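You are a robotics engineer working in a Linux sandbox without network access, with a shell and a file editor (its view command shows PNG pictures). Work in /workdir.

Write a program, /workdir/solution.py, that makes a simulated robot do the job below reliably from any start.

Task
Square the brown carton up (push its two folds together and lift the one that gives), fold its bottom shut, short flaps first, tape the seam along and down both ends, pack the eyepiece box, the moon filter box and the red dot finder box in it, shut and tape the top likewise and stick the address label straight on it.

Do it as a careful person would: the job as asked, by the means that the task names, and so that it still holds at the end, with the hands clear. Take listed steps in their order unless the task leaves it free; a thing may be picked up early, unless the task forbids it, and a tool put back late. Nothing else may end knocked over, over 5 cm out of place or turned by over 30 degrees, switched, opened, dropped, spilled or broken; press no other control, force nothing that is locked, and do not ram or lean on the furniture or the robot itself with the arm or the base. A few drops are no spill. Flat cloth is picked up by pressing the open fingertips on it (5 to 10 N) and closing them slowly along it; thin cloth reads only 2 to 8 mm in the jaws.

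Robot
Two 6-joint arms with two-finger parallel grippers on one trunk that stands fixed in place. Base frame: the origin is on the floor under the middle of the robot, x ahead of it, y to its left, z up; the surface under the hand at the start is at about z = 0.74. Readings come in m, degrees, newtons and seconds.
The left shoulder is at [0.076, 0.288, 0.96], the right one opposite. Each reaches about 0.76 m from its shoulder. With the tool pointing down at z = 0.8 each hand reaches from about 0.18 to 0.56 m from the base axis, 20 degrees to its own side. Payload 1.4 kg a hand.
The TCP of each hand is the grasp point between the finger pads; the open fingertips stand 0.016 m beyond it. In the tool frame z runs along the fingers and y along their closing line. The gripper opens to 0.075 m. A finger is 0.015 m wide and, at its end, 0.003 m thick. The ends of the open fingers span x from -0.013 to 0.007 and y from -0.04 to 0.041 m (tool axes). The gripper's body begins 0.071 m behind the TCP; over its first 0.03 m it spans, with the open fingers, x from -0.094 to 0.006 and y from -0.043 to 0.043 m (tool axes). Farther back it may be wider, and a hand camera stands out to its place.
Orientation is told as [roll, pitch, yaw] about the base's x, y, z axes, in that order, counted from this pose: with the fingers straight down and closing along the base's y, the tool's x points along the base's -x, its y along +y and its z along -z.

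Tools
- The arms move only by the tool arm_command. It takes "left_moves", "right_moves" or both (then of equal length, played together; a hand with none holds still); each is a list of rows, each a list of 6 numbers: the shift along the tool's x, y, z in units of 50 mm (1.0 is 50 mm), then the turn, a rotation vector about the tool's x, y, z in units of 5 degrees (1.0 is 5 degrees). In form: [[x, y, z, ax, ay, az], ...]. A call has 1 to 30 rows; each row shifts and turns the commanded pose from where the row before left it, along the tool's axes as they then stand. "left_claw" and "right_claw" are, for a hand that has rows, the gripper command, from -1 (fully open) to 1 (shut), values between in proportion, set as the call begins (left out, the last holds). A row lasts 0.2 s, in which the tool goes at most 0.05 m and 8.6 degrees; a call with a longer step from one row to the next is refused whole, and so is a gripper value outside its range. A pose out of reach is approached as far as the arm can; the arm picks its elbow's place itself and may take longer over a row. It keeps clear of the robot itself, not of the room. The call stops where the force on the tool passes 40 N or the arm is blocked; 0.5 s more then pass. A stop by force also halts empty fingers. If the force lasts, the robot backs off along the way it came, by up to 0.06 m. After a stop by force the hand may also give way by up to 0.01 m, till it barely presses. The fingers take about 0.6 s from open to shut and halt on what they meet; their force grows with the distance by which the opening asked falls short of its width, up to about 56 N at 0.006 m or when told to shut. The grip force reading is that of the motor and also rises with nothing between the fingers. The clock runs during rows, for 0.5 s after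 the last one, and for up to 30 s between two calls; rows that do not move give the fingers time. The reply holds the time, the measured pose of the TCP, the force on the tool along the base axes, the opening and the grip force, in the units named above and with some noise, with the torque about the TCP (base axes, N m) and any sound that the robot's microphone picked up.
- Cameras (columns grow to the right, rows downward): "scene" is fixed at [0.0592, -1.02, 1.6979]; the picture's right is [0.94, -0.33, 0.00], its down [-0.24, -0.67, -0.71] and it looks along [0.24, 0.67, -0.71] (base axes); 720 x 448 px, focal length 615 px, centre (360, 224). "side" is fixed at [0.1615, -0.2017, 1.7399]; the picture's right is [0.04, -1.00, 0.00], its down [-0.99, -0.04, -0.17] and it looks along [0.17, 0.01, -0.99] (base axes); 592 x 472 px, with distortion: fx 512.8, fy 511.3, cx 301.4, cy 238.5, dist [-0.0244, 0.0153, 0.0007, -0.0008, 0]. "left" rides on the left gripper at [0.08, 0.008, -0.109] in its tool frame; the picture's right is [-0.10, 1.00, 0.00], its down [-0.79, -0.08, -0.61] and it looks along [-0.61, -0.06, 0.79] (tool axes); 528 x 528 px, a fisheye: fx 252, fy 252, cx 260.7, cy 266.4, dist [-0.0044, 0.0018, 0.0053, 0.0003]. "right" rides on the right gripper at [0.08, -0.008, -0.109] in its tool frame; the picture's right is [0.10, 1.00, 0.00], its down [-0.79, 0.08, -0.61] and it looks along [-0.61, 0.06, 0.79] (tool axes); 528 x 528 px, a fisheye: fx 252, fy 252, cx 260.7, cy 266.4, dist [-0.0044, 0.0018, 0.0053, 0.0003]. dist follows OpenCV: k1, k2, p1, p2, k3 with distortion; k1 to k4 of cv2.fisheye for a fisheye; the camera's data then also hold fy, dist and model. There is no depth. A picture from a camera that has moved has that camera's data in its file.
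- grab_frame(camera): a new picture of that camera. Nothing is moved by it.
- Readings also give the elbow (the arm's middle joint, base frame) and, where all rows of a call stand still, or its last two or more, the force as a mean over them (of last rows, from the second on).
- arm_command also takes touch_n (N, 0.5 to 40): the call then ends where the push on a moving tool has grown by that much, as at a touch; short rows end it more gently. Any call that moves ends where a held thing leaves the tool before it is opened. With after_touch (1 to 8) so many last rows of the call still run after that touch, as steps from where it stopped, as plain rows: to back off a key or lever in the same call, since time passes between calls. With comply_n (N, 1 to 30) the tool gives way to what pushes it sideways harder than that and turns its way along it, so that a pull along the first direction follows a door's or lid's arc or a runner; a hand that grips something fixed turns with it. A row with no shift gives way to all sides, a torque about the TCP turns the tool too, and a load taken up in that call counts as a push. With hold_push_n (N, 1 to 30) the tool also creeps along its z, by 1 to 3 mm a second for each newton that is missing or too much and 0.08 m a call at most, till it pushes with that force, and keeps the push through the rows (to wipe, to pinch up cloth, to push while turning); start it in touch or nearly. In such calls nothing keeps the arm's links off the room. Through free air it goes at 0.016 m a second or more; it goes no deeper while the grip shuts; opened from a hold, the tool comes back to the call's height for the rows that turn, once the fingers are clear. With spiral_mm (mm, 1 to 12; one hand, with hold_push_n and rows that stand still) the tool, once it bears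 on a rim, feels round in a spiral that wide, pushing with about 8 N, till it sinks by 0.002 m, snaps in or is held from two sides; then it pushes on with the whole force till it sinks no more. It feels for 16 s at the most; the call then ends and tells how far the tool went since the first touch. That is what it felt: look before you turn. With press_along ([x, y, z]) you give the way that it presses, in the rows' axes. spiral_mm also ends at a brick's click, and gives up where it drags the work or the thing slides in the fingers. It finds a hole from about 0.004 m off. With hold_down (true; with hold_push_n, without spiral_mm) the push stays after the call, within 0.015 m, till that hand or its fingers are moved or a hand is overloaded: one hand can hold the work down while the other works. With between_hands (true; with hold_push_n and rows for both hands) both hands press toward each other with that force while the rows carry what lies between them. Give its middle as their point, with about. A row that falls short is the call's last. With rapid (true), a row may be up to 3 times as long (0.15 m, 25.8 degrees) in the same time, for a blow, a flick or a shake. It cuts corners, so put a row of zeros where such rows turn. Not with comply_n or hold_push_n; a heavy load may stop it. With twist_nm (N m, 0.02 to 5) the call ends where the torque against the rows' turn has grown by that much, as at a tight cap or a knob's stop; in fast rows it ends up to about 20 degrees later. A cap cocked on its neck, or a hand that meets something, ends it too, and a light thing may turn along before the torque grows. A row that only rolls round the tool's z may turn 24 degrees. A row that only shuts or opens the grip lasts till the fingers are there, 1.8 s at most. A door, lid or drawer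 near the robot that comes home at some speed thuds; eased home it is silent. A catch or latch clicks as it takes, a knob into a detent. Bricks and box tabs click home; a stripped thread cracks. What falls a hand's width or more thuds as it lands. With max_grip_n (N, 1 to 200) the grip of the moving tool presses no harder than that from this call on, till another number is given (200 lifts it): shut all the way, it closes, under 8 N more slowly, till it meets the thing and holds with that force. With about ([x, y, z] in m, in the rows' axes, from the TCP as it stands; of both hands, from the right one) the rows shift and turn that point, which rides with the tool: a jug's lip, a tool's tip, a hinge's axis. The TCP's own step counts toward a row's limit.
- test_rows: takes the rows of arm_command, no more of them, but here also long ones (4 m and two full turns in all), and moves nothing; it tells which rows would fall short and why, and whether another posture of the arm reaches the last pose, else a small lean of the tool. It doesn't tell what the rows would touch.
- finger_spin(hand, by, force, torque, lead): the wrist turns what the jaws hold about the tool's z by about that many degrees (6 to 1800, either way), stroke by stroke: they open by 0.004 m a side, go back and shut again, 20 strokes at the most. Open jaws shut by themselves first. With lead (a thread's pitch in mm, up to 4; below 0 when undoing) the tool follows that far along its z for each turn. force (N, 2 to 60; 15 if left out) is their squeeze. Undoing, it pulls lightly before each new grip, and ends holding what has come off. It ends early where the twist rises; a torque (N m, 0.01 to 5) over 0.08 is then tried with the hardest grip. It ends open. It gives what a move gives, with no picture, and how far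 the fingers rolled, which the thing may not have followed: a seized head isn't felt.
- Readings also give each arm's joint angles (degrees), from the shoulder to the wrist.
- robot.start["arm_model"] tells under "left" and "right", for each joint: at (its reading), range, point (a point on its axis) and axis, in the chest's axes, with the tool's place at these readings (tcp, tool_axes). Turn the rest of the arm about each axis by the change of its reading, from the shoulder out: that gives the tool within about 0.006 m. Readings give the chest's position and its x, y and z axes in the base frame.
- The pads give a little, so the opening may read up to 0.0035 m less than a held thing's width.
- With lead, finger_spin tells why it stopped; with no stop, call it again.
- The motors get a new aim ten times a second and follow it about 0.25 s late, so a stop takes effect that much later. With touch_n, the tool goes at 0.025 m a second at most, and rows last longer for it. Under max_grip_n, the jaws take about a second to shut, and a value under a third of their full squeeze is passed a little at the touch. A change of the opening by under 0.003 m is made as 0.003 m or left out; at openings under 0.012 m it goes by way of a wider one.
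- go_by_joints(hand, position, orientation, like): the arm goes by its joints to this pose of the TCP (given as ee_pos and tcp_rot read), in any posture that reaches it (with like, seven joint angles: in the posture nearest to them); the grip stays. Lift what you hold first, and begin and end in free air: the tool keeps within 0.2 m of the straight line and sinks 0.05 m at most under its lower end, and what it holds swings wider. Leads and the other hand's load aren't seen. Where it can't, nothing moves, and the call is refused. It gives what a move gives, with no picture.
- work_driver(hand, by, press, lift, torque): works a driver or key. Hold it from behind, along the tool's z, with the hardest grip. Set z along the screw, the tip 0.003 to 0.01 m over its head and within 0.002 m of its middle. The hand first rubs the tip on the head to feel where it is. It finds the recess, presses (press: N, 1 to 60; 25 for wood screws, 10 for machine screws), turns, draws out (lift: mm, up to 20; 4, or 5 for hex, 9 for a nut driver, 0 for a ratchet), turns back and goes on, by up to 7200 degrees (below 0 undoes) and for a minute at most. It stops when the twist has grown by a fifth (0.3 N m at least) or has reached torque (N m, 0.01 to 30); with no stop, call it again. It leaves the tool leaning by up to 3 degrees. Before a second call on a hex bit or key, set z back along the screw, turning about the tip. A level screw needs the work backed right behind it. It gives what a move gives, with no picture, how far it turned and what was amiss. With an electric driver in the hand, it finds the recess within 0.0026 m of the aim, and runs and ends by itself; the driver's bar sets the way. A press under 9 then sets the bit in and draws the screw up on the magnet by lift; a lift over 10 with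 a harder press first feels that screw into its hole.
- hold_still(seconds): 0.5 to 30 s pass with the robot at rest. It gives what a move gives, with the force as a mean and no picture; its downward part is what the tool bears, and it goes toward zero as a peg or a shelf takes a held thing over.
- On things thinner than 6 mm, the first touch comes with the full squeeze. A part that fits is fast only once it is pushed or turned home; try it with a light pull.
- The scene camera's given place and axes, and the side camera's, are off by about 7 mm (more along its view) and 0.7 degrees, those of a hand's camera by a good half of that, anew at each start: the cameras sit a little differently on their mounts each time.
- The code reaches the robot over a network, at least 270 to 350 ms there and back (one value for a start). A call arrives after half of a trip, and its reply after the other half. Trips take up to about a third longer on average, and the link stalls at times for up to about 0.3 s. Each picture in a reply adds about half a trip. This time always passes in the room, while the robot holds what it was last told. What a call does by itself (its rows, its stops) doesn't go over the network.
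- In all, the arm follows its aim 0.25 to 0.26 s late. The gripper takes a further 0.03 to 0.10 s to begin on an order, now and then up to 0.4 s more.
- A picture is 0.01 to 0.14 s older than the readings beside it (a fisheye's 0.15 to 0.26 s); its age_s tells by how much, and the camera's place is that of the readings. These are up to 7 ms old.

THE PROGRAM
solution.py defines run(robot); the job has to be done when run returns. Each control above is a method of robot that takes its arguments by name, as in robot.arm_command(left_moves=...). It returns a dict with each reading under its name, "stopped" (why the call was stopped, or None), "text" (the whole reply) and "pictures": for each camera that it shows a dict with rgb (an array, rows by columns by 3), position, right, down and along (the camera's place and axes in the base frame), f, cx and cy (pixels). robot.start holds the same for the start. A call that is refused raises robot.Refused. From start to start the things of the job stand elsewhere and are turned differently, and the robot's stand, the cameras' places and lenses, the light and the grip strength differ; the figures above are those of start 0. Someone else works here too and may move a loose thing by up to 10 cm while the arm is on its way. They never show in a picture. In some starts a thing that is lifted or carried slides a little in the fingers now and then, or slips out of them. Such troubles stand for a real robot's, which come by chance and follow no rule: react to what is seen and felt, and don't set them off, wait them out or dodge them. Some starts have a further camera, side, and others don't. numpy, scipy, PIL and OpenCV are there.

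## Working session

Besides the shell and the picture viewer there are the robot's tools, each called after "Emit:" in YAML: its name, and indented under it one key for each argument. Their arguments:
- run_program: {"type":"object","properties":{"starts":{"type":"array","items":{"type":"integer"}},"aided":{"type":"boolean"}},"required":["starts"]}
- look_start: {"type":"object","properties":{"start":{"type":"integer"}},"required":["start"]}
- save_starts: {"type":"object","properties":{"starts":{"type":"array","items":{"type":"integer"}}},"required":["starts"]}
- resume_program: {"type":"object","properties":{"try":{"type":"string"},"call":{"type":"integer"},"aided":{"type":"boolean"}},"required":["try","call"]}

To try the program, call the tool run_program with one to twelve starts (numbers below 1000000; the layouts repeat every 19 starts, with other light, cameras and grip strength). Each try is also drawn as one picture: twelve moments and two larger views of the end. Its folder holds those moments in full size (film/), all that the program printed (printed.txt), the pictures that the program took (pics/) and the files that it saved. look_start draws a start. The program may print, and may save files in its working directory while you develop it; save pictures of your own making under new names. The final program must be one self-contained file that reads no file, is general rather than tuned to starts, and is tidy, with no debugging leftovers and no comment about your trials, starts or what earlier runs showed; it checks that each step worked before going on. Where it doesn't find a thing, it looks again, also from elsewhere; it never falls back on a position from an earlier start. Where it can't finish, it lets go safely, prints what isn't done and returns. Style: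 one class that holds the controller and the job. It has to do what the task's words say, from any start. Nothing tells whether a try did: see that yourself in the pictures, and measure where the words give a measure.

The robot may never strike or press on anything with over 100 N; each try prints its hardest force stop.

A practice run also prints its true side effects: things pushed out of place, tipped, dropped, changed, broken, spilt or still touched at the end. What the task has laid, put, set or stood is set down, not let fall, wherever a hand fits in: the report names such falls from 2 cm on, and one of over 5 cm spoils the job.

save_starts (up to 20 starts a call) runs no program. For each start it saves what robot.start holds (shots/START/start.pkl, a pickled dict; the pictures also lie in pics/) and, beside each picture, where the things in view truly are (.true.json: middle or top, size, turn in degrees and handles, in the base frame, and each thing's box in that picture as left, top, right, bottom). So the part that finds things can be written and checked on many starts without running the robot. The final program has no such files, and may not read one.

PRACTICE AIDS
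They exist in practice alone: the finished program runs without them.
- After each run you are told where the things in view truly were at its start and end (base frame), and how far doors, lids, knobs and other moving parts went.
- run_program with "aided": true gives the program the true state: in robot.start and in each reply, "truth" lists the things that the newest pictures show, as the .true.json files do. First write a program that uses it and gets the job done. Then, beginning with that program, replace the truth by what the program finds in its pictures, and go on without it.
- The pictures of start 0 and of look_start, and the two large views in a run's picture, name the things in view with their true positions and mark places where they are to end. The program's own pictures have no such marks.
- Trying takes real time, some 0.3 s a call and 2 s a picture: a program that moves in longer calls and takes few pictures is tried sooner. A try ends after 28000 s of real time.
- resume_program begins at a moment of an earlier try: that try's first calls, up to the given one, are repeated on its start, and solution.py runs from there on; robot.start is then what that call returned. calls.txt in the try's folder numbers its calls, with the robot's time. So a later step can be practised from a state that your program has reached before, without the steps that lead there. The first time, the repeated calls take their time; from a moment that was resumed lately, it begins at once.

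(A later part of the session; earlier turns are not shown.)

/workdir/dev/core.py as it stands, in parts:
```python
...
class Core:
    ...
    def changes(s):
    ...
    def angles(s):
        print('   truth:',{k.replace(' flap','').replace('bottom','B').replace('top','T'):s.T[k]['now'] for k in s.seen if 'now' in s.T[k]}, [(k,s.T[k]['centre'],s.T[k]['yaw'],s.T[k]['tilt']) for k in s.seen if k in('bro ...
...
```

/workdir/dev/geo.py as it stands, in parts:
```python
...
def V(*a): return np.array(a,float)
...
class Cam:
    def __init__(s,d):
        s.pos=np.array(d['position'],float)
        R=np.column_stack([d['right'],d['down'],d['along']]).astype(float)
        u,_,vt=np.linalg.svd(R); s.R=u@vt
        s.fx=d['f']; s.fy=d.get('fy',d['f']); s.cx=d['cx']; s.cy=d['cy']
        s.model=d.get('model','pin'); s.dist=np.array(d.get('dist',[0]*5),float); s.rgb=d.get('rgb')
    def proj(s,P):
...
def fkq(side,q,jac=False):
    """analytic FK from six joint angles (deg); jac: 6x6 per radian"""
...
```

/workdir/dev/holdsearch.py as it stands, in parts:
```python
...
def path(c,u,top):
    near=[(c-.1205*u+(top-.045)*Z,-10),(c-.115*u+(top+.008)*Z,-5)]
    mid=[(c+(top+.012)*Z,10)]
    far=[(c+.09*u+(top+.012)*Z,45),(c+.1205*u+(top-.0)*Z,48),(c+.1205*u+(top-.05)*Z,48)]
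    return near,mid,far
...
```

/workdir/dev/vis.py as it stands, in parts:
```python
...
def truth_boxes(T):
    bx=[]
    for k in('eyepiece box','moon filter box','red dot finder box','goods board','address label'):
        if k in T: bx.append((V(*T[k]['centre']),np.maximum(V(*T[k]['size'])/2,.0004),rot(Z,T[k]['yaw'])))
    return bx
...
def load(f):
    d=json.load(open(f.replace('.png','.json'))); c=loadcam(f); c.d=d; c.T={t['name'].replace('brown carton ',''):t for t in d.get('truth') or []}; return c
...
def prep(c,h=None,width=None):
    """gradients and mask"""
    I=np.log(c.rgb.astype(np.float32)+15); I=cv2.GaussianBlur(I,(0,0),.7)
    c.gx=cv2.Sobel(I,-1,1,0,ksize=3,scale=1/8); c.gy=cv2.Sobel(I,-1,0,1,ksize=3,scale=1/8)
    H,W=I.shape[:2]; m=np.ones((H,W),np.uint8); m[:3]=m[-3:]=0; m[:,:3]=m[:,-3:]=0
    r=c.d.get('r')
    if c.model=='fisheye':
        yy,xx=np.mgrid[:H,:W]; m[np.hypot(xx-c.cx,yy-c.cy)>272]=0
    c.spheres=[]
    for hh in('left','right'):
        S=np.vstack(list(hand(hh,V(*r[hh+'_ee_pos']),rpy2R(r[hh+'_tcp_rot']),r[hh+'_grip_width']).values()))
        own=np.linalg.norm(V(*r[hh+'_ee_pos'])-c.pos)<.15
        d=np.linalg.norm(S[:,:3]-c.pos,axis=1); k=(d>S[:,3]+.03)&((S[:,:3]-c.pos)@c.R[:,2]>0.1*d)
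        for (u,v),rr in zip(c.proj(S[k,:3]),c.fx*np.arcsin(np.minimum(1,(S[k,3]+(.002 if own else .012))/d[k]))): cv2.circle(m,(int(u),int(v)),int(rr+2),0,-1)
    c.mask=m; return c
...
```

```bash
cd /workdir; cat > /tmp/a.py <<'E'
import sys; sys.path.insert(0,'/workdir/dev')
from vis import *
import pickle
np.set_printoptions(precision=2,suppress=True,linewidth=200)
D={}
for st in (4,7,2,18,9,15):
  run=f'runs/048_start{st}'; T={}; fs=sorted(glob.glob(run+'/my/*.png'))
  for f in fs: T.update(load(f).T)
  for f in fs:
    c=prep(load(f)); hsv=cv2.cvtColor(cv2.GaussianBlur(c.rgb,(0,0),1).astype(np.float32)/255,cv2.COLOR_RGB2HSV)
    g=T['red tape gun']; G=rot(Z,g['yaw']); gc=V(*g['centre'])
    P={k:V(*T[k]['centre']) for k in('eyepiece box','moon filter box','red dot finder box')}
    P.update(hub=gc+G@V(.036,.01,.028),handle=gc+G@V(-.09,-.018,.016),carton=V(*T['brown carton']['centre'])+V(0,-.08,0),table=V(*T['brown carton']['centre'])+V(.17,0,0),label=V(*T['address label']['centre']),feeder=V(*T['label feeder']['centre']))
    for k,p in P.items():
        u,v=c.proj(p).astype(int)
        if 5<u<hsv.shape[1]-5 and 5<v<hsv.shape[0]-5 and c.mask[v,u]:
            a=hsv[v-3:v+4,u-3:u+4].reshape(-1,3); a[:,0]=(a[:,0]+30)%360-30; D.setdefault(k,[]).append(np.median(a,0))
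for k,v in D.items(): print(k,len(v),*[np.percentile(np.array(v)[:,i],[5,20,50,80,95]) for i in range(3)])
ims=[]
for n in (1,3,6,8,10,11,12,13,14,16,17,5):
    S=pickle.load(open(f'shots/{n}/start.pkl','rb')); ims.append(np.hstack([cv2.resize(S['pictures']['scene']['rgb'],(402,250),interpolation=cv2.INTER_AREA)]))
cv2.imwrite('v/m.png',np.vstack([np.hstack(ims[i:i+4]) for i in range(0,12,4)])[...,::-1])
E
python /tmp/a.py
```

```text
eyepiece box 102 [174.62 220.67 221.47 222.86 224.98] [0.37 0.5  0.62 0.7  0.74] [0.22 0.36 0.5  0.62 0.7 ]
moon filter box 111 [ 25.2   95.17 129.13 136.18 150.48] [0.32 0.38 0.46 0.58 0.82] [0.26 0.37 0.46 0.53 0.56]
red dot finder box 108 [22.39 23.48 24.93 25.83 27.54] [0.61 0.74 0.83 0.87 0.92] [0.46 0.6  0.69 0.78 0.87]
hub 89 [ 3.6   4.06  5.81 31.59 33.7 ] [0.49 0.71 0.74 0.76 0.8 ] [0.37 0.46 0.55 0.63 0.68]
handle 59 [ 3.71  8.63 12.47 20.49 33.7 ] [0.42 0.51 0.66 0.76 0.8 ] [0.25 0.32 0.47 0.62 0.69]
carton 126 [31.43 32.73 33.6  38.82 43.86] [0.37 0.39 0.41 0.48 0.49] [0.28 0.42 0.51 0.57 0.61]
table 125 [32.19 33.46 34.8  39.11 43.07] [0.39 0.41 0.43 0.51 0.54] [0.31 0.4  0.5  0.62 0.66]
label 100 [ 11.98  19.91  44.67 110.   175.93] [0.03 0.05 0.09 0.18 0.28] [0.4  0.53 0.73 0.82 0.91]
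feeder 103 [ 20.05  38.1  120.   194.62 212.45] [0.03 0.04 0.1  0.14 0.2 ] [0.12 0.2  0.5  0.8  0.86]
```

View /workdir/v/m.png

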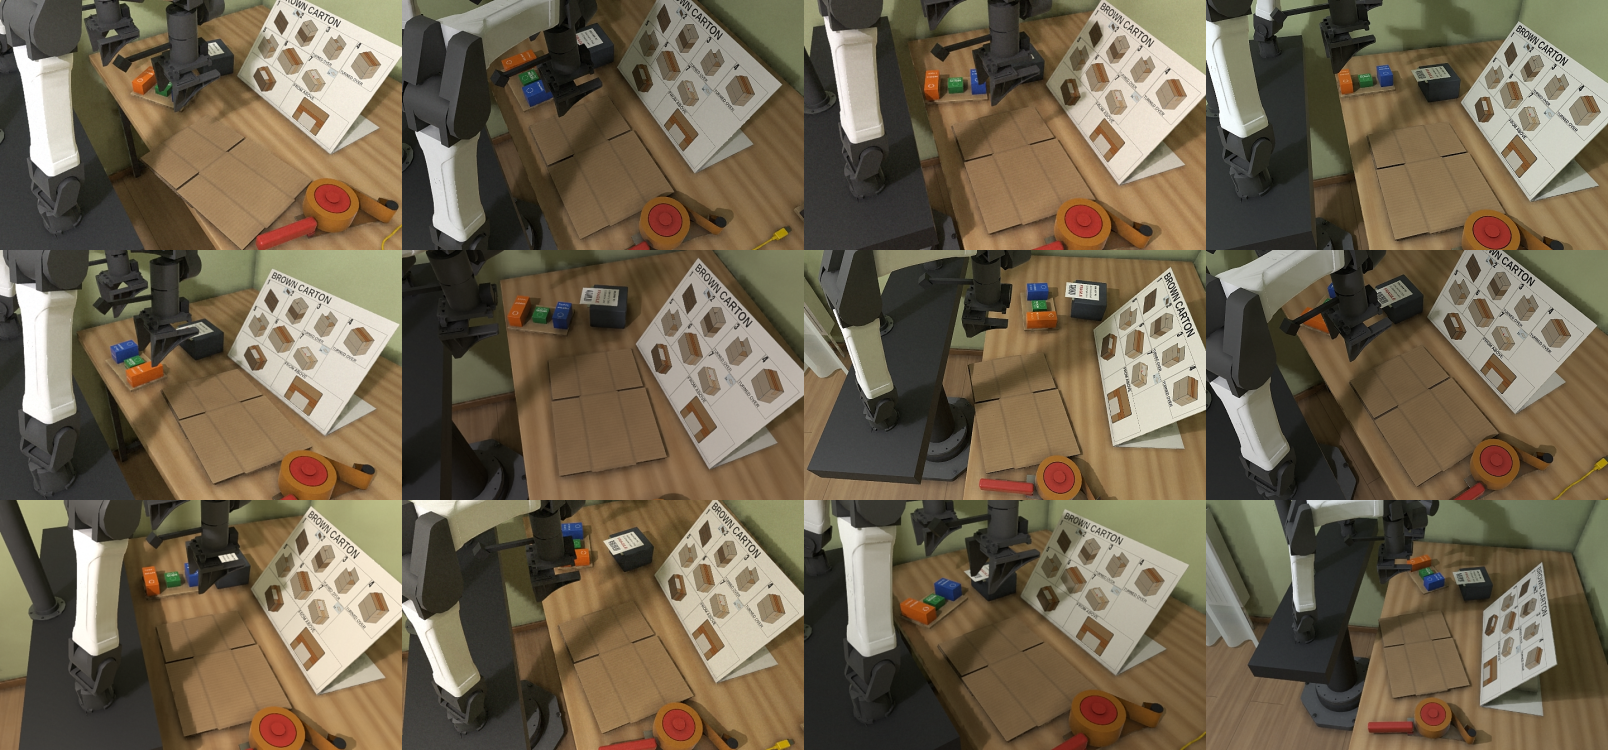

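```bash
mkdir -p /workdir/src; cd /workdir; cat > src/a_geometry.py <<'E'
"""Erects a flat carton, tapes its bottom, packs it, tapes its top and labels it.

Lengths are in metres, forces in newtons, joint angles in radians and all other angles in degrees.
"""
import copy
import itertools
from collections import namedtuple

import cv2
import numpy as np
from scipy.spatial.transform import Rotation

X, Y, Z = np.eye(3)
LEFT, RIGHT = HANDS = ("left", "right")
SIDE = {LEFT: 1, RIGHT: -1}
TABLE = 0.74


# ---------------------------------------------------------------- geometry

Box = namedtuple("Box", "centre half axes")


def vec(*values):
    return np.array(values, float)


def norm(v):
    return np.linalg.norm(v, axis=-1)


def dot(a, b):
    return (a * b).sum(-1)


def unit(v):
    return v / (norm(v)[..., None] + 1e-12)


def cos(degrees):
    return np.cos(np.radians(degrees))


def sin(degrees):
    return np.sin(np.radians(degrees))


def heading(yaw):
    return vec(cos(yaw), sin(yaw), 0)


def turn(axis, degrees):
    return Rotation.from_rotvec(np.multiply.outer(np.radians(degrees), axis)).as_matrix()


def wrapped(degrees, period=360):
    return (degrees + period / 2) % period - period / 2


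def block(centre, size, axes=np.eye(3)):
    return Box(vec(*centre), vec(*size) / 2, axes)


def placed(boxes, origin, axes):
    return [Box(origin + axes @ box.centre, box.half, axes @ box.axes) for box in boxes]


def distance(points, boxes):
    """Signed distance from each point to the nearest box."""
    points = np.asarray(points, np.float32)
    nearest = np.full(points.shape[:-1], 1.0, np.float32)
    flat = points.reshape(-1, 3).T
    for centre, half, axes in boxes:
        beyond = np.abs(np.float32(axes.T) @ flat - np.float32(centre @ axes)[:, None]) - np.float32(half)[:, None]
        gap = np.sqrt((np.maximum(beyond, 0) ** 2).sum(0)) + np.minimum(beyond.max(0), 0)
        nearest = np.minimum(nearest, gap.reshape(nearest.shape))
    return nearest


def hidden(points, eye, boxes):
    """Whether a box stands between the eye and each point."""
    result = np.zeros(len(points), bool)
    for centre, half, axes in boxes:
        start, way = (eye - centre) @ axes, (points - eye) @ axes + 1e-12
        inner = np.maximum(half - 0.0002, 0)
        near, far = (-inner - start) / way, (inner - start) / way
        enter, leave = np.minimum(near, far).max(1), np.maximum(near, far).min(1)
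        result |= (enter < leave) & (enter < 1) & (leave > 0)
    return result


# ---------------------------------------------------------------- the arms

JOINT_RANGE = np.radians([[-148, 173], [-88, 118], [2, 175], [-88, 88], [2, 178], [-118, 118]])
JOINT_STIFFNESS = vec(80, 80, 80, 10, 10, 10)
UPPER_ARM, FOREARM, FOREARM_KINK = 0.264, 0.2522, np.radians(13.75)
TOOL_DOWN = np.diag([-1.0, 1.0, -1.0])
TIP = 0.016
OPEN = 0.075

Arm = namedtuple("Arm", "tcp axes pivots spindles")


def forward(hand, joints):
    """The tool's pose and each joint's place and axis, for one or many sets of joint angles."""
    side = SIDE[hand]
    q = np.moveaxis(joints, -1, 0)[..., None]
    out = X * np.cos(q[0]) - side * Y * np.sin(q[0])
    across = np.cross(Z, out)

    def pitched(angle):
        return out * np.sin(angle) + Z * np.cos(angle)

    base = vec(0.06, 0.3 * side, 0.96) + 0 * out
    shoulder = base + 0.02 * out
    elbow = shoulder + UPPER_ARM * pitched(q[1])
    wrist = elbow + FOREARM * pitched(q[1] + q[2] - FOREARM_KINK)
    link = pitched(q[1] + q[2] + q[3])
    head = wrist + 0.074 * link
    z = link * np.sin(q[4]) - side * across * np.cos(q[4])
    unrolled = np.cross(across, link)
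    x = unrolled * np.cos(q[5]) - side * np.cross(z, unrolled) * np.sin(q[5])
    return Arm(head + 0.1663 * z + 0.044 * x, np.stack([x, np.cross(z, x), z], -1),
               np.stack([base, shoulder, elbow, wrist, head, head], -2),
               np.stack([-side * Z + 0 * out, across, across, across, -side * unrolled, -side * z], -2))


def inverse(hand, tcp, axes):
    """Joint angles for one or many tool poses; NaN where the arm is too short."""
    side = SIDE[hand]
    x, z = axes[..., 0], axes[..., 2]
    head = tcp - 0.1663 * z - 0.044 * x - vec(0.06, 0.3 * side, 0.96)
    out = unit(head * vec(1, 1, 0))
    across = np.cross(Z, out)
    pitch = (np.arctan2(dot(z, out), z[..., 2]) + 1) % (2 * np.pi) - 1
    reach, rise = dot(head, out) - 0.02 - 0.074 * np.sin(pitch), head[..., 2] - 0.074 * np.cos(pitch)
    with np.errstate(invalid="ignore"):
        bend = np.arccos((reach ** 2 + rise ** 2 - UPPER_ARM ** 2 - FOREARM ** 2) / (2 * UPPER_ARM * FOREARM))
    lift = np.arctan2(reach, rise) - np.arctan2(FOREARM * np.sin(bend), UPPER_ARM + FOREARM * np.cos(bend))
    unrolled = np.cross(across, out * np.sin(pitch)[..., None] + Z * np.cos(pitch)[..., None])
    return np.stack([-side * np.arctan2(out[..., 1], out[..., 0]), lift, bend + FOREARM_KINK,
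                     pitch - lift - bend - FOREARM_KINK, np.arccos(np.clip(-side * dot(z, across), -1, 1)),
                     -side * np.arctan2(dot(x, np.cross(z, unrolled)), dot(x, unrolled))], -1)


def leeway(joints):
    """Degrees to the nearest joint limit or to the stretched elbow."""
    room = np.minimum(joints - JOINT_RANGE[:, 0], JOINT_RANGE[:, 1] - joints)
    room[..., 2] -= FOREARM_KINK + 0.1
    return np.degrees(np.nan_to_num(room.min(-1), nan=-1))


def levers(arm, point):
    """How fast a point on the hand moves with each joint."""
    return np.cross(arm.spindles, point[..., None, :] - arm.pivots)


def fingertip(axes, way, width=0.0):
    """The fingertips' foremost point along a way, from the TCP."""
    corners = [(x, y * (width / 2 + 0.003), TIP) for x in (-0.013, 0.007) for y in (-1, 1)]
    corners = vec(*corners) @ np.swapaxes(axes, -1, -2)
    weight = np.exp(corners @ unit(way) / 0.0007)[..., None]
    return (weight * corners).sum(-2) / weight.sum(-2)


def hand_spheres(hand, width):
    """Spheres (x, y, z, radius; tool frame) that fill the fingers, the gripper's body and the camera."""
    spheres = []
    for depth, count in ((0.08, 2), (0.18, 3), (0.3, 3), (0.45, 4), (0.62, 4), (0.8, 5), (1.0, 5)):
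        radius = 0.0015 + 0.0115 * depth
        for x, side in itertools.product(np.linspace(0.007 - radius, -0.007 - 0.080 * depth ** 1.25, count), (-1, 1)):
            spheres.append((x, side * (width / 2 + radius), 0.0145 - 0.0725 * depth, min(radius, 0.013 + 0.05 * x)))
    spheres += [(x, y, -0.074, 0.014) for x in np.linspace(-0.008, -0.081, 4) for y in np.linspace(-0.034, 0.034, 4)]
    spheres += [(-0.044, 0, z, 0.03) for z in (-0.1, -0.135, -0.17)]
    spheres += [(x, 0.008 * SIDE[hand], -0.12, 0.008) for x in np.linspace(0, 0.06, 5)]
    return vec(*spheres, (0.088, 0.008 * SIDE[hand], -0.117, 0.019))


def arm_spheres(hand, joints, tool):
    """Centres and radii of spheres that fill the whole arm, with the given ones on its tool."""
    arm = forward(hand, joints)
    _, shoulder, elbow, wrist, head, _ = np.moveaxis(arm.pivots, -2, 0)
    across, outward = arm.spindles[..., 1, :], SIDE[hand] * arm.spindles[..., 4, :]
    knee = elbow + 0.058 * np.cross(unit(wrist - elbow), across) + 0.014 * unit(wrist - elbow)
    links = [(head + 0.045 * outward, head + 0.072 * outward, 2, 0.034), (wrist, head + 0.05 * outward, 2, 0.036),
             (knee, wrist, 7, 0.04), (shoulder, elbow, 6, 0.045)]
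    centres = [np.linspace(start, end, count, axis=-2) for start, end, count, _ in links]
    radii = [np.full(count, radius) for _, _, count, radius in links]
    carried = arm.tcp[..., None, :] + tool[:, :3] @ np.swapaxes(arm.axes, -1, -2)
    return np.concatenate([carried] + centres, -2), np.concatenate([tool[:, 3]] + radii)


MOUNT = block((0.03, 0, 0.8175), (0.26, 0.84, 0.055))

E
cat > src/b_things.py <<'E'

# ---------------------------------------------------------------- the things

LENGTH, WIDTH, HEIGHT, FLAP, PLY = 0.21, 0.15, 0.101, 0.075, 0.0035
HINGE = (0.051, 0.047)
GOODS = {"red dot finder box": ((0.04, 0.1, 0.04), "orange"),
         "eyepiece box": ((0.044, 0.075, 0.044), "blue"),
         "moon filter box": ((0.045, 0.05, 0.025), "green")}
BOARD = (0.19, 0.12, 0.009)
LABEL = (0.076, 0.114, 0.0006)
ROLLER = vec(0.1415, -0.05, 0)


def carton_parts(corner, *flaps):
    """Four walls, four upper flaps and four lower flaps, each four in the order -y, +x, +y, -x."""
    half_side = WIDTH / 2 * heading(corner)
    corners = [x * LENGTH / 2 * X + y * half_side for x, y in ((-1, -1), (1, -1), (1, 1), (-1, 1))]
    parts = [None] * 12
    for i in range(4):
        start, end = corners[i], corners[(i + 1) % 4]
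        middle, along, span = (start + end) / 2, unit(end - start), norm(end - start)
        out = vec(along[1], -along[0], 0)
        parts[i] = block(middle + out * PLY / 2, (span, PLY, HEIGHT), np.column_stack([along, -out, Z]))
        for index, up in ((i, Z), (4 + i, -Z)):
            way, face = up * cos(flaps[index]) - out * sin(flaps[index]), out * cos(flaps[index]) + up * sin(flaps[index])
            parts[4 + index] = block(middle + HINGE[i % 2] * up + FLAP / 2 * way + PLY / 2 * face,
                                     (span - 0.008, PLY, FLAP), np.column_stack([along, face, way]))
    return parts


def drum(centre, radius, height, count):
    width = 2 * radius * np.tan(np.pi / 2 / count)
    return [block(centre, (2 * radius, width, height), turn(Z, 180 * i / count)) for i in range(count)]


def gun_parts():
    return [block((-0.088, -0.018, 0), (0.13, 0.022, 0.032)), *drum((0.036, 0.01, 0), 0.0515, 0.048, 6),
            *drum((0.036, 0.01, 0), 0.033, 0.056, 4), *drum(ROLLER, 0.012, 0.052, 2)]


def feeder_parts():
    return [block((0, 0, 0), LABEL), block((0, 0.026, -0.038), (0.12, 0.118, 0.075))]


def sign_parts():
    return [block((0.075, 0, 0.125), (0.002, 0.46, 0.292), turn(Y, 31))]


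def table_parts():
    return [block((0.5, -0.1, -0.02), (1.0, 1.2, 0.04))]


class Thing:
    """Boxes with a state: x, y, z, yaw, pitch, roll and the numbers that its shape depends on."""

    def __init__(self, parts, position, yaw=0, pitch=0, roll=0, shape=(), colour=None):
        self.parts, self.colour = parts, colour
        self.state = vec(*position, yaw, pitch, roll, *shape)

    @property
    def centre(self):
        return self.state[:3].copy()

    @property
    def yaw(self):
        return self.state[3]

    @property
    def axes(self):
        return Rotation.from_euler("ZYX", self.state[3:6], degrees=True).as_matrix()

    @property
    def boxes(self):
        return placed(self.parts(*self.state[6:]), self.centre, self.axes)

    def changed(self, index, values):
        other = copy.copy(self)
        other.state = self.state.copy()
        other.state[index] = values
        return other

    def posed(self, centre, axes):
        return self.changed(slice(6), np.r_[centre, Rotation.from_matrix(axes).as_euler("ZYX", degrees=True)])


class Outline:
    """Points along the edges of a thing, which follow it when its state changes."""

    def __init__(self, thing, step):
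        boxes, rows = thing.boxes, []
        for (index, box), axis in itertools.product(enumerate(boxes), range(3)):
            count = int(2 * box.half[axis] / step + 0.3)
            along, first, second = np.roll(np.eye(3), -axis, 0)
            for a, b, i in itertools.product((-first, first), (-second, second), range(count)):
                rows.append((index, (a + b + along * ((2 * i + 1) / count - 1)) * box.half, along, a, b))
        self.owner = np.array([row[0] for row in rows])
        self.local = np.array([row[1:] for row in rows])
        points = self.of(thing)[:, 0]
        free = np.all([(self.owner == i) | (distance(points, [box]) > 0.0001) for i, box in enumerate(boxes)], 0)
        self.owner, self.local = self.owner[free], self.local[free]

    def of(self, thing):
        """For each point: its place, the way of its edge and the normals of the two faces that meet there."""
        centres, _, axes = (np.array(column)[self.owner] for column in zip(*thing.boxes))
        edges = self.local @ np.swapaxes(axes, 1, 2)
        edges[:, 0] += centres
        return edges

E
cat > src/c_vision.py <<'E'

# ---------------------------------------------------------------- pictures

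COLOURS = {"blue": (200, 245, 0.35), "green": (100, 170, 0.3), "orange": (16, 29, 0.7), "red": (-15, 14, 0.5)}
FAINT_EDGE = 0.025


def sample(image, pixels):
    flat = np.float32(pixels).reshape(-1, 2)
    grid = np.vstack([flat, np.zeros((-len(flat) % 512 + 512, 2), np.float32)]).reshape(-1, 512, 2)
    values = cv2.remap(image, grid, None, cv2.INTER_LINEAR).reshape(-1, *image.shape[2:])
    return values[:len(flat)].reshape(pixels.shape[:-1] + image.shape[2:])


def blur(image, sigma):
    return cv2.GaussianBlur(image, (0, 0), sigma)


def gradients(image):
    return [cv2.Sobel(image, -1, dx, 1 - dx, ksize=3, scale=1 / 8).reshape(*image.shape[:2], -1) for dx in (1, 0)]


class View:
    """A picture and its camera, whose true pose differs from the given one by a shift and a rotation vector."""

    def __init__(self, name, picture, joints):
        self.name, self.rgb, self.joints = name, picture["rgb"], joints
        self.fisheye = picture.get("model") == "fisheye"
        self.lens = vec(*picture.get("dist", [0] * 5))
        self.focus = vec(picture["f"], picture.get("fy", picture["f"]))
        self.middle = vec(picture["cx"], picture["cy"])
        self.given_eye = vec(*picture["position"])
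        self.given_axes = Rotation.from_matrix(np.column_stack([picture[k] for k in ("right", "down", "along")]))
        self.error = np.zeros(6)
        self.gradient = gradients(blur(np.log(np.float32(self.rgb) + 15), 0.7))
        self.hsv = cv2.cvtColor(blur(np.float32(self.rgb) / 255, 0.7), cv2.COLOR_RGB2HSV)
        self.free, self.fields = None, {}

    @property
    def eye(self):
        return self.given_eye + self.error[:3]

    @property
    def axes(self):
        return (Rotation.from_rotvec(self.error[3:]) * self.given_axes).as_matrix()

    def nudged(self, step):
        other = copy.copy(self)
        other.error = self.error + step
        return other

    def project(self, points):
        x, y, z = np.moveaxis((points - self.eye.astype(points.dtype)) @ self.axes.astype(points.dtype), -1, 0)
        k = self.lens.astype(points.dtype)
        if self.fisheye:
            radius = np.hypot(x, y) + 1e-9
            angle = np.arctan2(radius, z)
            scale = angle * np.polyval([k[3], k[2], k[1], k[0], 1], angle * angle) / radius
            x, y = x * scale, y * scale
        else:
            x, y = x / np.maximum(z, 0.01), y / np.maximum(z, 0.01)
            square = np.minimum(x * x + y * y, 2)
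            scale = np.polyval([k[4], k[1], k[0], 1], square) + 2 * k[2] * y + 2 * k[3] * x
            x, y = x * scale + k[3] * square, y * scale + k[2] * square
        return np.stack([x, y], -1) * self.focus + self.middle

    def rays(self, pixels):
        """Directions, in the camera's own axes, that fall on the pixels."""
        guess = (pixels - self.middle) / self.focus
        for _ in range(6):
            angle = norm(guess)[:, None] if self.fisheye else np.arctan(norm(guess))[:, None]
            rays = np.hstack([unit(guess) * np.sin(angle), np.cos(angle)])
            guess = guess + (pixels - self.project(self.eye + rays @ self.axes.T)) / self.focus
        return rays

    def mask(self, centres, radii):
        """Marks the pixels that are neither outside the lens's circle nor covered by the spheres."""
        self.free = np.zeros(self.rgb.shape[:2], np.uint8)
        self.free[4:-4, 4:-4] = 1
        if self.fisheye:
            self.free[norm(np.moveaxis(np.indices(self.free.shape)[::-1], 0, -1) - self.middle) > 1.07 * self.focus[0]] = 0
        far = norm(centres - self.eye)
        shown = (far > radii + 0.025) & ((centres - self.eye) @ self.axes[:, 2] > 0.1 * far)
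        for (u, v), size in zip(self.project(centres[shown]), radii[shown] / far[shown] * self.focus[0]):
            cv2.circle(self.free, (int(u), int(v)), int(1.1 * size + 7), 0, -1)

    def sees(self, points, boxes=()):
        seen = sample(self.free, self.project(points)) > 0
        seen[seen] = ~hidden(points[seen], self.eye, boxes)
        return seen

    def sees_edges(self, edges, boxes):
        facing = dot(edges[:, 2:], (self.eye - edges[:, 0])[:, None]).max(1) > 0
        facing[facing] = self.sees(edges[facing, 0], boxes)
        return facing

    def coloured(self, colour):
        hue, saturation, value = np.moveaxis(self.hsv, -1, 0)
        if colour == "white":
            return np.float32((saturation < 0.27) & (value > 0.6 * np.percentile(value, 98)))
        low, high, least = COLOURS[colour]
        return np.float32(((hue - low) % 360 < high - low) & (saturation > least) & (value > 0.08))

    def crossings(self, points, ways):
        """Pixels of edge points and the directions across their edges."""
        pixels = self.project(points)
        return pixels, unit(self.project(points + 0.002 * ways) - pixels)[..., ::-1] * vec(1, -1)

    def edge_fit(self, points, ways, colour, sigma):
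        """How well the picture's edges, smeared by sigma pixels, run through the points along their ways."""
        if (colour, sigma) not in self.fields:
            across, down = gradients(0.3 * blur(self.coloured(colour), 1)) if colour else self.gradient
            weight = self.free / ((across ** 2 + down ** 2).sum(2) + 2 * FAINT_EDGE ** 2)
            field = np.dstack([(across ** 2 - down ** 2).sum(2) * weight, 2 * (across * down).sum(2) * weight])
            self.fields[colour, sigma] = (blur(field, sigma) - blur(field, 3 * sigma)) * sigma
        pixels, normals = self.crossings(points, ways)
        field = sample(self.fields[colour, sigma], pixels)
        nx, ny = normals[..., 0], normals[..., 1]
        return field[..., 0] * (nx * nx - ny * ny) + field[..., 1] * 2 * nx * ny

    def nearest_edges(self, pixels, normals, reach):
        """Offset along each normal to the likeliest edge within reach, and its strength from 0 to 1."""
        offsets = np.arange(-reach - 1, reach + 1.1, 0.5 if reach < 4 else 1.0)
        tangents = normals[:, ::-1] * vec(1, -1)
        spots = (pixels[:, None, None] + offsets[:, None, None] * normals[:, None, None]
                 + vec(-3, 0, 3)[:, None] * tangents[:, None, None])
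        gx, gy = (sample(image, spots) for image in self.gradient)
        nx, ny = np.float32(normals.T)[..., None, None, None]
        steep = np.maximum(norm((gx * nx + gy * ny).mean(2)) - 0.7 * norm(gx * ny - gy * nx).mean(2), 0)
        steep *= sample(self.free, spots[:, :, 1])
        before, here, after = steep[:, :-2], steep[:, 1:-1], steep[:, 2:]
        strength = ((here >= before) & (here > after)) * here ** 2 / (here ** 2 + FAINT_EDGE ** 2)
        strength *= np.exp(-0.5 * (offsets[1:-1] / (0.6 * reach)) ** 2)
        vertex = 0.5 * (before - after) / np.minimum(before - 2 * here + after, -1e-9) * (offsets[1] - offsets[0])
        best = np.arange(len(pixels)), strength.argmax(1)
        return offsets[1:-1][best[1]] + np.clip(vertex[best], -1, 1), strength[best]


class Calibration:
    """For each arm the joints' offsets and the camera's mounting error, then the fixed camera's error."""

    FIRST = {LEFT: 0, RIGHT: 12, "scene": 24}

    def __init__(self):
        arm = np.r_[np.radians([0.7, 0.8, 0.8, 1.2, 1.3, 3]), [0.003] * 3, np.radians([0.35] * 3)]
        self.mean = np.zeros(30)
        self.spread = np.diag(np.r_[arm, arm, [0.007] * 3, np.radians([0.6] * 3)] ** 2)

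    def offsets(self, hand):
        return self.mean[self.FIRST[hand]:][:6]

    def effect(self, view):
        """How the view's error depends on the calibration."""
        rows, first = np.zeros((6, 30)), self.FIRST[view.name]
        if view.name in HANDS:
            arm = forward(view.name, view.joints)
            rows[:, first:first + 6] = np.hstack([levers(arm, view.given_eye), arm.spindles]).T
            rows[:, first + 6:first + 12] = np.kron(np.eye(2), arm.axes)
        else:
            rows[:, first:] = np.eye(6)
        return rows

    def update(self, effect, observed, noise):
        gain = self.spread @ effect.T @ np.linalg.inv(effect @ self.spread @ effect.T + noise)
        self.mean = self.mean + gain @ (observed - effect @ self.mean)
        self.spread = self.spread - gain @ effect @ self.spread

    def learn_mounting(self, views):
        """Finds the open fingertips, which stay dark in all pictures of one hand's camera."""
        view = views[0].nudged(-views[0].error)
        arm = forward(view.name, view.joints)
        brightest = np.max([each.hsv[..., 2] for each in views], 0)
        mounting = self.effect(view) * (np.arange(30) % 12 >= 6)
        for side in (-1, 1):
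            tip = arm.tcp + arm.axes @ vec(0.007, side * (OPEN / 2 + 0.0015), TIP)
            expected = view.project(tip)
            u, v = expected.astype(int) - 18
            patch = cv2.resize(brightest[v:v + 44, u:u + 36], None, fx=4, fy=4, interpolation=cv2.INTER_CUBIC)
            dark = patch < (np.percentile(patch, 10) + np.median(patch[:24])) / 2
            labels = cv2.connectedComponents(np.uint8(dark))[1]
            rows, columns = np.nonzero(labels == np.argmax(np.bincount(labels[-1], dark[-1])))
            found = vec(u + columns[rows < rows.min() + 8].mean() / 4 - 0.4, v + rows.min() / 4 - 1)
            if norm(found - expected) < 17:
                slopes = np.column_stack([view.nudged(step).project(tip) - expected for step in 1e-5 * np.eye(6)]) / 1e-5
                self.update(slopes @ mounting, found - expected, 0.7 ** 2 * np.eye(2))


class Sight:
    """Pictures of one unchanged scene, and what is known about their cameras' errors."""

    def __init__(self, views, calibration):
        self.views = views
        self.effect = np.vstack([calibration.effect(view) for view in views])
        slack = [np.r_[[0.0015] * 3, [0.005] * 3] * (1 if view.name in HANDS else 0.2) for view in views]
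        self.slack = np.diag(np.concatenate(slack) ** 2)
        self.certainty = np.linalg.inv(self.effect @ calibration.spread @ self.effect.T + self.slack)
        self.errors = self.effect @ calibration.mean
        self.views = self.with_errors(self.errors)

    def with_errors(self, errors):
        return [view.nudged(error - view.error) for view, error in zip(self.views, errors.reshape(-1, 6))]

    def teach(self, calibration):
        calibration.update(self.effect, self.errors, self.slack)

    @staticmethod
    def solve(certainty, drift, slopes, misses, weights, scale):
        """One robust Gauss-Newton step; drift is how far the unknowns already are from their prior."""
        step = np.zeros(len(drift))
        for _ in range(4):
            weighted = slopes.T * (weights / (1 + ((misses - slopes @ step) / scale) ** 2) ** 2)
            total = weighted @ slopes + certainty
            step = np.linalg.solve(total, weighted @ misses - certainty @ drift)
        return step, total

    def tie(self):
        """Turns the views so that the rays to the same features meet."""
        finder, features, pairs = cv2.SIFT_create(900, contrastThreshold=0.015), [], []
        for view in self.views:
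            points, looks = finder.detectAndCompute(cv2.cvtColor(view.rgb, cv2.COLOR_RGB2GRAY),
                                                    cv2.erode(view.free, np.ones((7, 7), np.uint8)))
            pixels = vec(*[point.pt for point in points]) - 0.25
            features.append((pixels, view.rays(pixels), np.sqrt(looks / looks.sum(1, keepdims=True))))
        for (i, a), (j, b) in itertools.combinations(enumerate(features), 2):
            unlike = 1 - a[2] @ b[2].T
            match, two = unlike.argmin(1), np.partition(unlike, 1, axis=1)[:, :2]
            good = (two[:, 0] < 0.6 * two[:, 1]) & (unlike.argmin(0)[match] == np.arange(len(match)))
            good &= norm(a[0] - b[0][match]) > 5
            if good.any() and norm(self.views[i].eye - self.views[j].eye) > 0.05:
                pairs.append((i, j, a[1][good], b[1][match[good]]))

        def skew(first, second, first_rays, second_rays):
            base, a, b = unit(second.eye - first.eye), first_rays @ first.axes.T, second_rays @ second.axes.T
            return 250 * dot(np.cross(base, a), b) / np.sqrt(2 - (a @ base) ** 2 - (b @ base) ** 2)

        errors, steps = self.errors, 1e-6 * np.eye(6)
        for scale in (16, 10, 6, 3, 1.5, 1.5):
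            views, slopes, misses, weights = self.with_errors(errors), [], [], []
            for i, j, *rays in pairs:
                miss = skew(views[i], views[j], *rays)
                slope = np.zeros((len(miss), len(views), 6))
                slope[:, i] = np.transpose([skew(views[i].nudged(step), views[j], *rays) - miss for step in steps])
                slope[:, j] = np.transpose([skew(views[i], views[j].nudged(step), *rays) - miss for step in steps])
                slopes.append(slope.reshape(len(miss), -1) / 1e-6)
                misses.append(-miss)
                weights.append(np.full(len(miss), 1 / scale ** 2 / (1 + len(miss) / 20)))
            step, total = self.solve(self.certainty, errors - self.errors, np.vstack(slopes), np.concatenate(misses),
                                     np.concatenate(weights), scale)
            errors = errors + step
        self.errors, self.certainty, self.views = errors, total, self.with_errors(errors)

    def share(self, points, colour, boxes=()):
        """The share of the sightings of the points in which they have the colour."""
        seen = [sample(view.coloured(colour), view.project(points[view.sees(points, boxes)])) for view in self.views]
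        return np.concatenate(seen + [[0]]).mean()

    def spot(self, colour, radius, low, high):
        """The place within the bounds that has the colour, that far around, in the most views."""
        grid = np.mgrid[tuple(slice(a, b + 1e-6, 0.008) for a, b in zip(low, high))].reshape(3, -1).T
        votes, voters = 0, 0.5
        for view in self.views:
            pixels = view.project(grid)
            size = radius * view.focus[0] / np.clip(norm((vec(*low) + high) / 2 - view.eye), 0.3, 2)
            free = sample(view.free, pixels)
            votes, voters = votes + free * sample(blur(view.coloured(colour), 0.6 * size), pixels), voters + free
        return grid[np.argmax(votes / voters)]

    def search(self, thing, spans, others=(), count=3):
        """Likely places of the thing within (x, y, yaw) of where it is, best first."""
        size = max(norm(box.centre - thing.centre) + norm(box.half) for box in thing.boxes)
        edges = Outline(thing, np.clip(size / 8, 0.008, 0.05)).of(thing)
        shifts = [np.linspace(-span, span, 2 * int(span / 0.008) + 1) for span in spans[:2]]
        shifts = np.float32([(x, y, 0) for x, y in itertools.product(*shifts)])
        yaws = np.linspace(-spans[2], spans[2], 2 * int(np.radians(spans[2]) * size / 0.012) + 1)
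        scores = np.zeros((len(yaws), len(shifts)))
        for row, yaw in zip(scores, yaws):
            twist, turned = turn(Z, yaw), thing.changed(3, thing.yaw + yaw)
            moved = edges @ twist.T
            moved[:, 0] += thing.centre - twist @ thing.centre
            for view in self.views:
                seen = np.float32(moved[view.sees_edges(moved, turned.boxes + list(others))])
                sigma = max(1.5, round(0.0045 * view.focus[0] / norm(thing.centre - view.eye)))
                row += view.edge_fit(seen[:, 0] + shifts[:, None], seen[:, 1], thing.colour, sigma).sum(1)
        found = []
        for _ in range(count):
            i, j = np.unravel_index(scores.argmax(), scores.shape)
            found.append(thing.changed(slice(4), np.r_[thing.centre + shifts[j], thing.yaw + yaws[i]]))
            scores[np.ix_(np.radians(abs(yaws - yaws[i])) * size < 0.02, norm(shifts - shifts[j]) < 0.015)] = -np.inf
        return found

    def fit(self, things, spreads, others=(), reaches=(6, 4, 3, 2), keep=False):
        """Fits things and cameras to the edges. Returns the things and how much of each one's outline was found."""
        outlines = [Outline(thing, 0.009) for thing in things]
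        free = [np.flatnonzero(spread) for spread in spreads]
        firsts = np.cumsum([len(self.errors)] + [len(indices) for indices in free])
        prior = np.concatenate([self.errors] + [thing.state[indices] for thing, indices in zip(things, free)])
        certainty = np.diag(np.concatenate([0 * self.errors] + [vec(*s)[i] ** -2 for s, i in zip(spreads, free)]))
        certainty[:firsts[0], :firsts[0]] = self.certainty
        unknowns = prior
        for reach in reaches:
            views = self.with_errors(unknowns[:firsts[0]])
            boxes = [box for thing in things for box in thing.boxes] + list(others)
            slopes, misses, weights, scores = [], [], [], []
            for thing, outline, indices, first in zip(things, outlines, free, firsts):
                edges, found = outline.of(thing), [[0] * 10]
                moved = [outline.of(thing.changed(i, thing.state[i] + 1e-5))[:, 0] for i in indices]
                for k, view in enumerate(views):
                    seen = view.sees_edges(edges, boxes)
                    if seen.sum() < 5:
                        continue
                    points = edges[seen, 0]
                    pixels, normals = view.crossings(points, edges[seen, 1])
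                    miss, strength = view.nearest_edges(pixels, normals, reach)
                    slope = np.zeros((len(points), len(prior)))
                    for column, step in enumerate(1e-5 * np.eye(6), 6 * k):
                        slope[:, column] = dot(view.nudged(step).project(points) - pixels, normals) / 1e-5
                    for column, places in enumerate(moved, first):
                        slope[:, column] = dot(view.project(places[seen]) - pixels, normals) / 1e-5
                    slopes.append(slope)
                    misses.append(miss)
                    weights.append(strength * 0.3)
                    found.append(strength)
                scores.append(np.concatenate(found).mean())
            if not slopes:
                return things, scores
            step, total = self.solve(certainty, unknowns - prior, np.vstack(slopes), np.concatenate(misses),
                                     np.concatenate(weights), reach / 2.5)
            unknowns = unknowns + step
            things = [thing.changed(i, unknowns[first:][:len(i)]) for thing, i, first in zip(things, free, firsts)]
        if keep:
            self.errors = unknowns[:firsts[0]]
            self.certainty = np.linalg.inv(np.linalg.inv(total)[:firsts[0], :firsts[0]])
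            self.views = self.with_errors(self.errors)
        return things, scores

    def locate(self, thing, spans, spread, others=(), count=3):
        """The best fit of the thing within (x, y, yaw) of where it is, and its score."""
        fits = [self.fit([guess], [spread], others) for guess in self.search(thing, spans, others, count)]
        (best,), (score,) = max(fits, key=lambda fit: fit[1])
        return best, score

E
cat > dev/build.py <<'E'
import glob,sys
def build(out='/workdir/dev/job.py'):
    open(out,'w').write(''.join(open(f).read() for f in sorted(glob.glob('/workdir/src/*.py'))))
if __name__=='__main__': build(*sys.argv[1:])
E
cat > dev/lab.py <<'E'
import sys,json,glob,time,pickle,os; sys.path.insert(0,'/workdir/dev')
from job import *
np.set_printoptions(precision=3,suppress=True,linewidth=200)
def qread(r,h): return inverse(h,vec(*r[h+'_ee_pos']),Rotation.from_euler('xyz',r[h+'_tcp_rot'],degrees=True).as_matrix()@TOOL_DOWN)
def loadview(f):
    d=json.load(open(f[:-4]+'.json')); d['rgb']=cv2.imread(f)[...,::-1].copy(); name=[k for k in('left','right','scene') if k in os.path.basename(f).split('.')[0].split('_')[:2]][0]
    v=View(name,d,qread(d['r'],name) if name in HANDS else None); v.r=d['r']; v.T={t['name'].replace('brown carton ',''):t for t in d.get('truth') or []}; v.f=f; return v
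def domask(v,cal):
    S=[arm_spheres(h,qread(v.r,h)+cal.offsets(h),hand_spheres(h,v.r[h+'_grip_width'])) for h in HANDS]
    v.mask(np.vstack([s[0] for s in S]),np.concatenate([s[1] for s in S]))
def sight(views,cal):
    s=Sight(views,cal)
    for v in s.views: domask(v,cal)
    return s
def overlay(v,things,k=1.5,col=(0,255,255),about=None,half=None,H=400,gam=1):
    im=np.uint8(255*(v.rgb[...,::-1]/255.)**gam); im[v.free==0]//=2; M=np.array([[k,0,k/2-.5],[0,k,k/2-.5]]); size=(int(im.shape[1]*k),int(im.shape[0]*k))
    if about is not None: u,w=v.project(about); k=H/2/(half*v.focus[0]/norm(about-v.eye)); M=np.array([[k,0,H/2-k*u],[0,k,H/2-k*w]]); size=(H,H)
    im=cv2.warpAffine(im,M,size,flags=cv2.INTER_CUBIC); bx=[b for t in things for b in t.boxes]
    for t in things:
        e=Outline(t,.004).of(t)
        for u,w in v.project(e[v.sees_edges(e,bx),0])@M[:,:2].T+M[:,2]: cv2.circle(im,(int(u*4),int(w*4)),2,col,-1,cv2.LINE_AA,2)
    return im
def grid(ims,cols,f='/workdir/v/m.png'):
    H=max(i.shape[0] for i in ims); ims=[np.pad(i,((0,H-i.shape[0]),(0,0),(0,0))) for i in ims]
    rows=[np.hstack(ims[i:i+cols]) for i in range(0,len(ims),cols)]; W=max(r.shape[1] for r in rows); cv2.imwrite(f,np.vstack([np.pad(r,((0,0),(0,W-r.shape[1]),(0,0))) for r in rows]))
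import functools
def solid(size): return [block((0,0,0),size)]
def truth_things(T):
    o={}
    for k in GOODS:
        if k in T: o[k]=Thing(functools.partial(solid,GOODS[k][0]),T[k]['centre'],T[k]['yaw'],colour=GOODS[k][1])
    if 'goods board' in T: o['board']=Thing(functools.partial(solid,BOARD),T['goods board']['centre'],T['goods board']['yaw'])
    if 'red tape gun' in T: o['gun']=Thing(gun_parts,T['red tape gun']['centre'],T['red tape gun']['yaw'])
    if 'address label' in T: o['feeder']=Thing(feeder_parts,T['address label']['centre'],T['address label']['yaw'])
    if 'brown carton' in T: t=T['brown carton']; o['carton']=Thing(carton_parts,vec(*t['centre'][:2],TABLE+PLY+.075*sin(2))+.075*heading(t['yaw']),t['yaw'],0,90,[2]+[0]*8)
    return o
E
python dev/build.py; cat > /tmp/a.py <<'E'
import sys; sys.path.insert(0,'/workdir/dev')
from lab import *
import geo
q=np.radians([20,40,80,30,70,50]); a=forward('left',q); print(a.tcp,geo.fkq('left',np.degrees(q))[0],np.degrees(inverse('left',a.tcp,a.axes)),abs(np.hstack([levers(a,a.tcp),a.spindles]).T-geo.fkq('left',np.degrees(q),True)[2]).max())
run='runs/048_start18'; vs=[loadview(f) for f in sorted(glob.glob(run+'/my/*.png'))]; T={}
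for v in vs: T.update(v.T)
vs=[v for v in vs if v.name!='scene' or '028' in v.f]; cal=Calibration()
for h in HANDS: cal.learn_mounting([v for v in vs if v.name==h and v.r[h+'_grip_width']>.07])
print(cal.mean*1000)
t0=time.time(); s=sight(vs,cal); s.tie(); print(time.time()-t0)
th=truth_things(T); L=list(th.values()); L,sc=s.fit(L,[[.0005,.0005,0,.3]]*len(L),keep=True,reaches=(8,6,4,3,2,2)); print(list(th),np.array(sc),time.time()-t0); s.teach(cal); print(np.degrees(cal.offsets(LEFT)),np.degrees(cal.offsets(RIGHT)))
th=dict(zip(th,L)); V={os.path.basename(v.f)[:3]:v for v in s.views}
grid([overlay(V[k],L,about=th['gun'].centre,half=.18,H=530) for k in('014','017','028')]+[overlay(V[k],L,about=th['feeder'].centre,half=.11,H=530) for k in('007','010','028')],3)
pickle.dump((s,th),open('/tmp/s18.pkl','wb'))
E
python /tmp/a.py
```

```text
[0.515 0.04  0.888] [0.515 0.04  0.888] [20. 40. 80. 30. 70. 50.] 0.0
[ 0.     0.     0.     0.     0.     0.    -2.756  4.304 -0.824 -2.223 -1.688 -1.788  0.     0.     0.     0.     0.     0.     2.354  1.146 -7.662  0.638 -1.115 -3.615  0.     0.     0.     0.
  0.     0.   ]
1.684415340423584
['red dot finder box', 'eyepiece box', 'moon filter box', 'board', 'gun', 'feeder', 'carton'] [0.581 0.785 0.655 0.776 0.634 0.511 0.613] 3.168234348297119
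[-0.788  1.614 -0.826  1.926 -0.74   0.074] [ 0.903 -1.242  0.322 -0.799  2.211  1.79 ]
```

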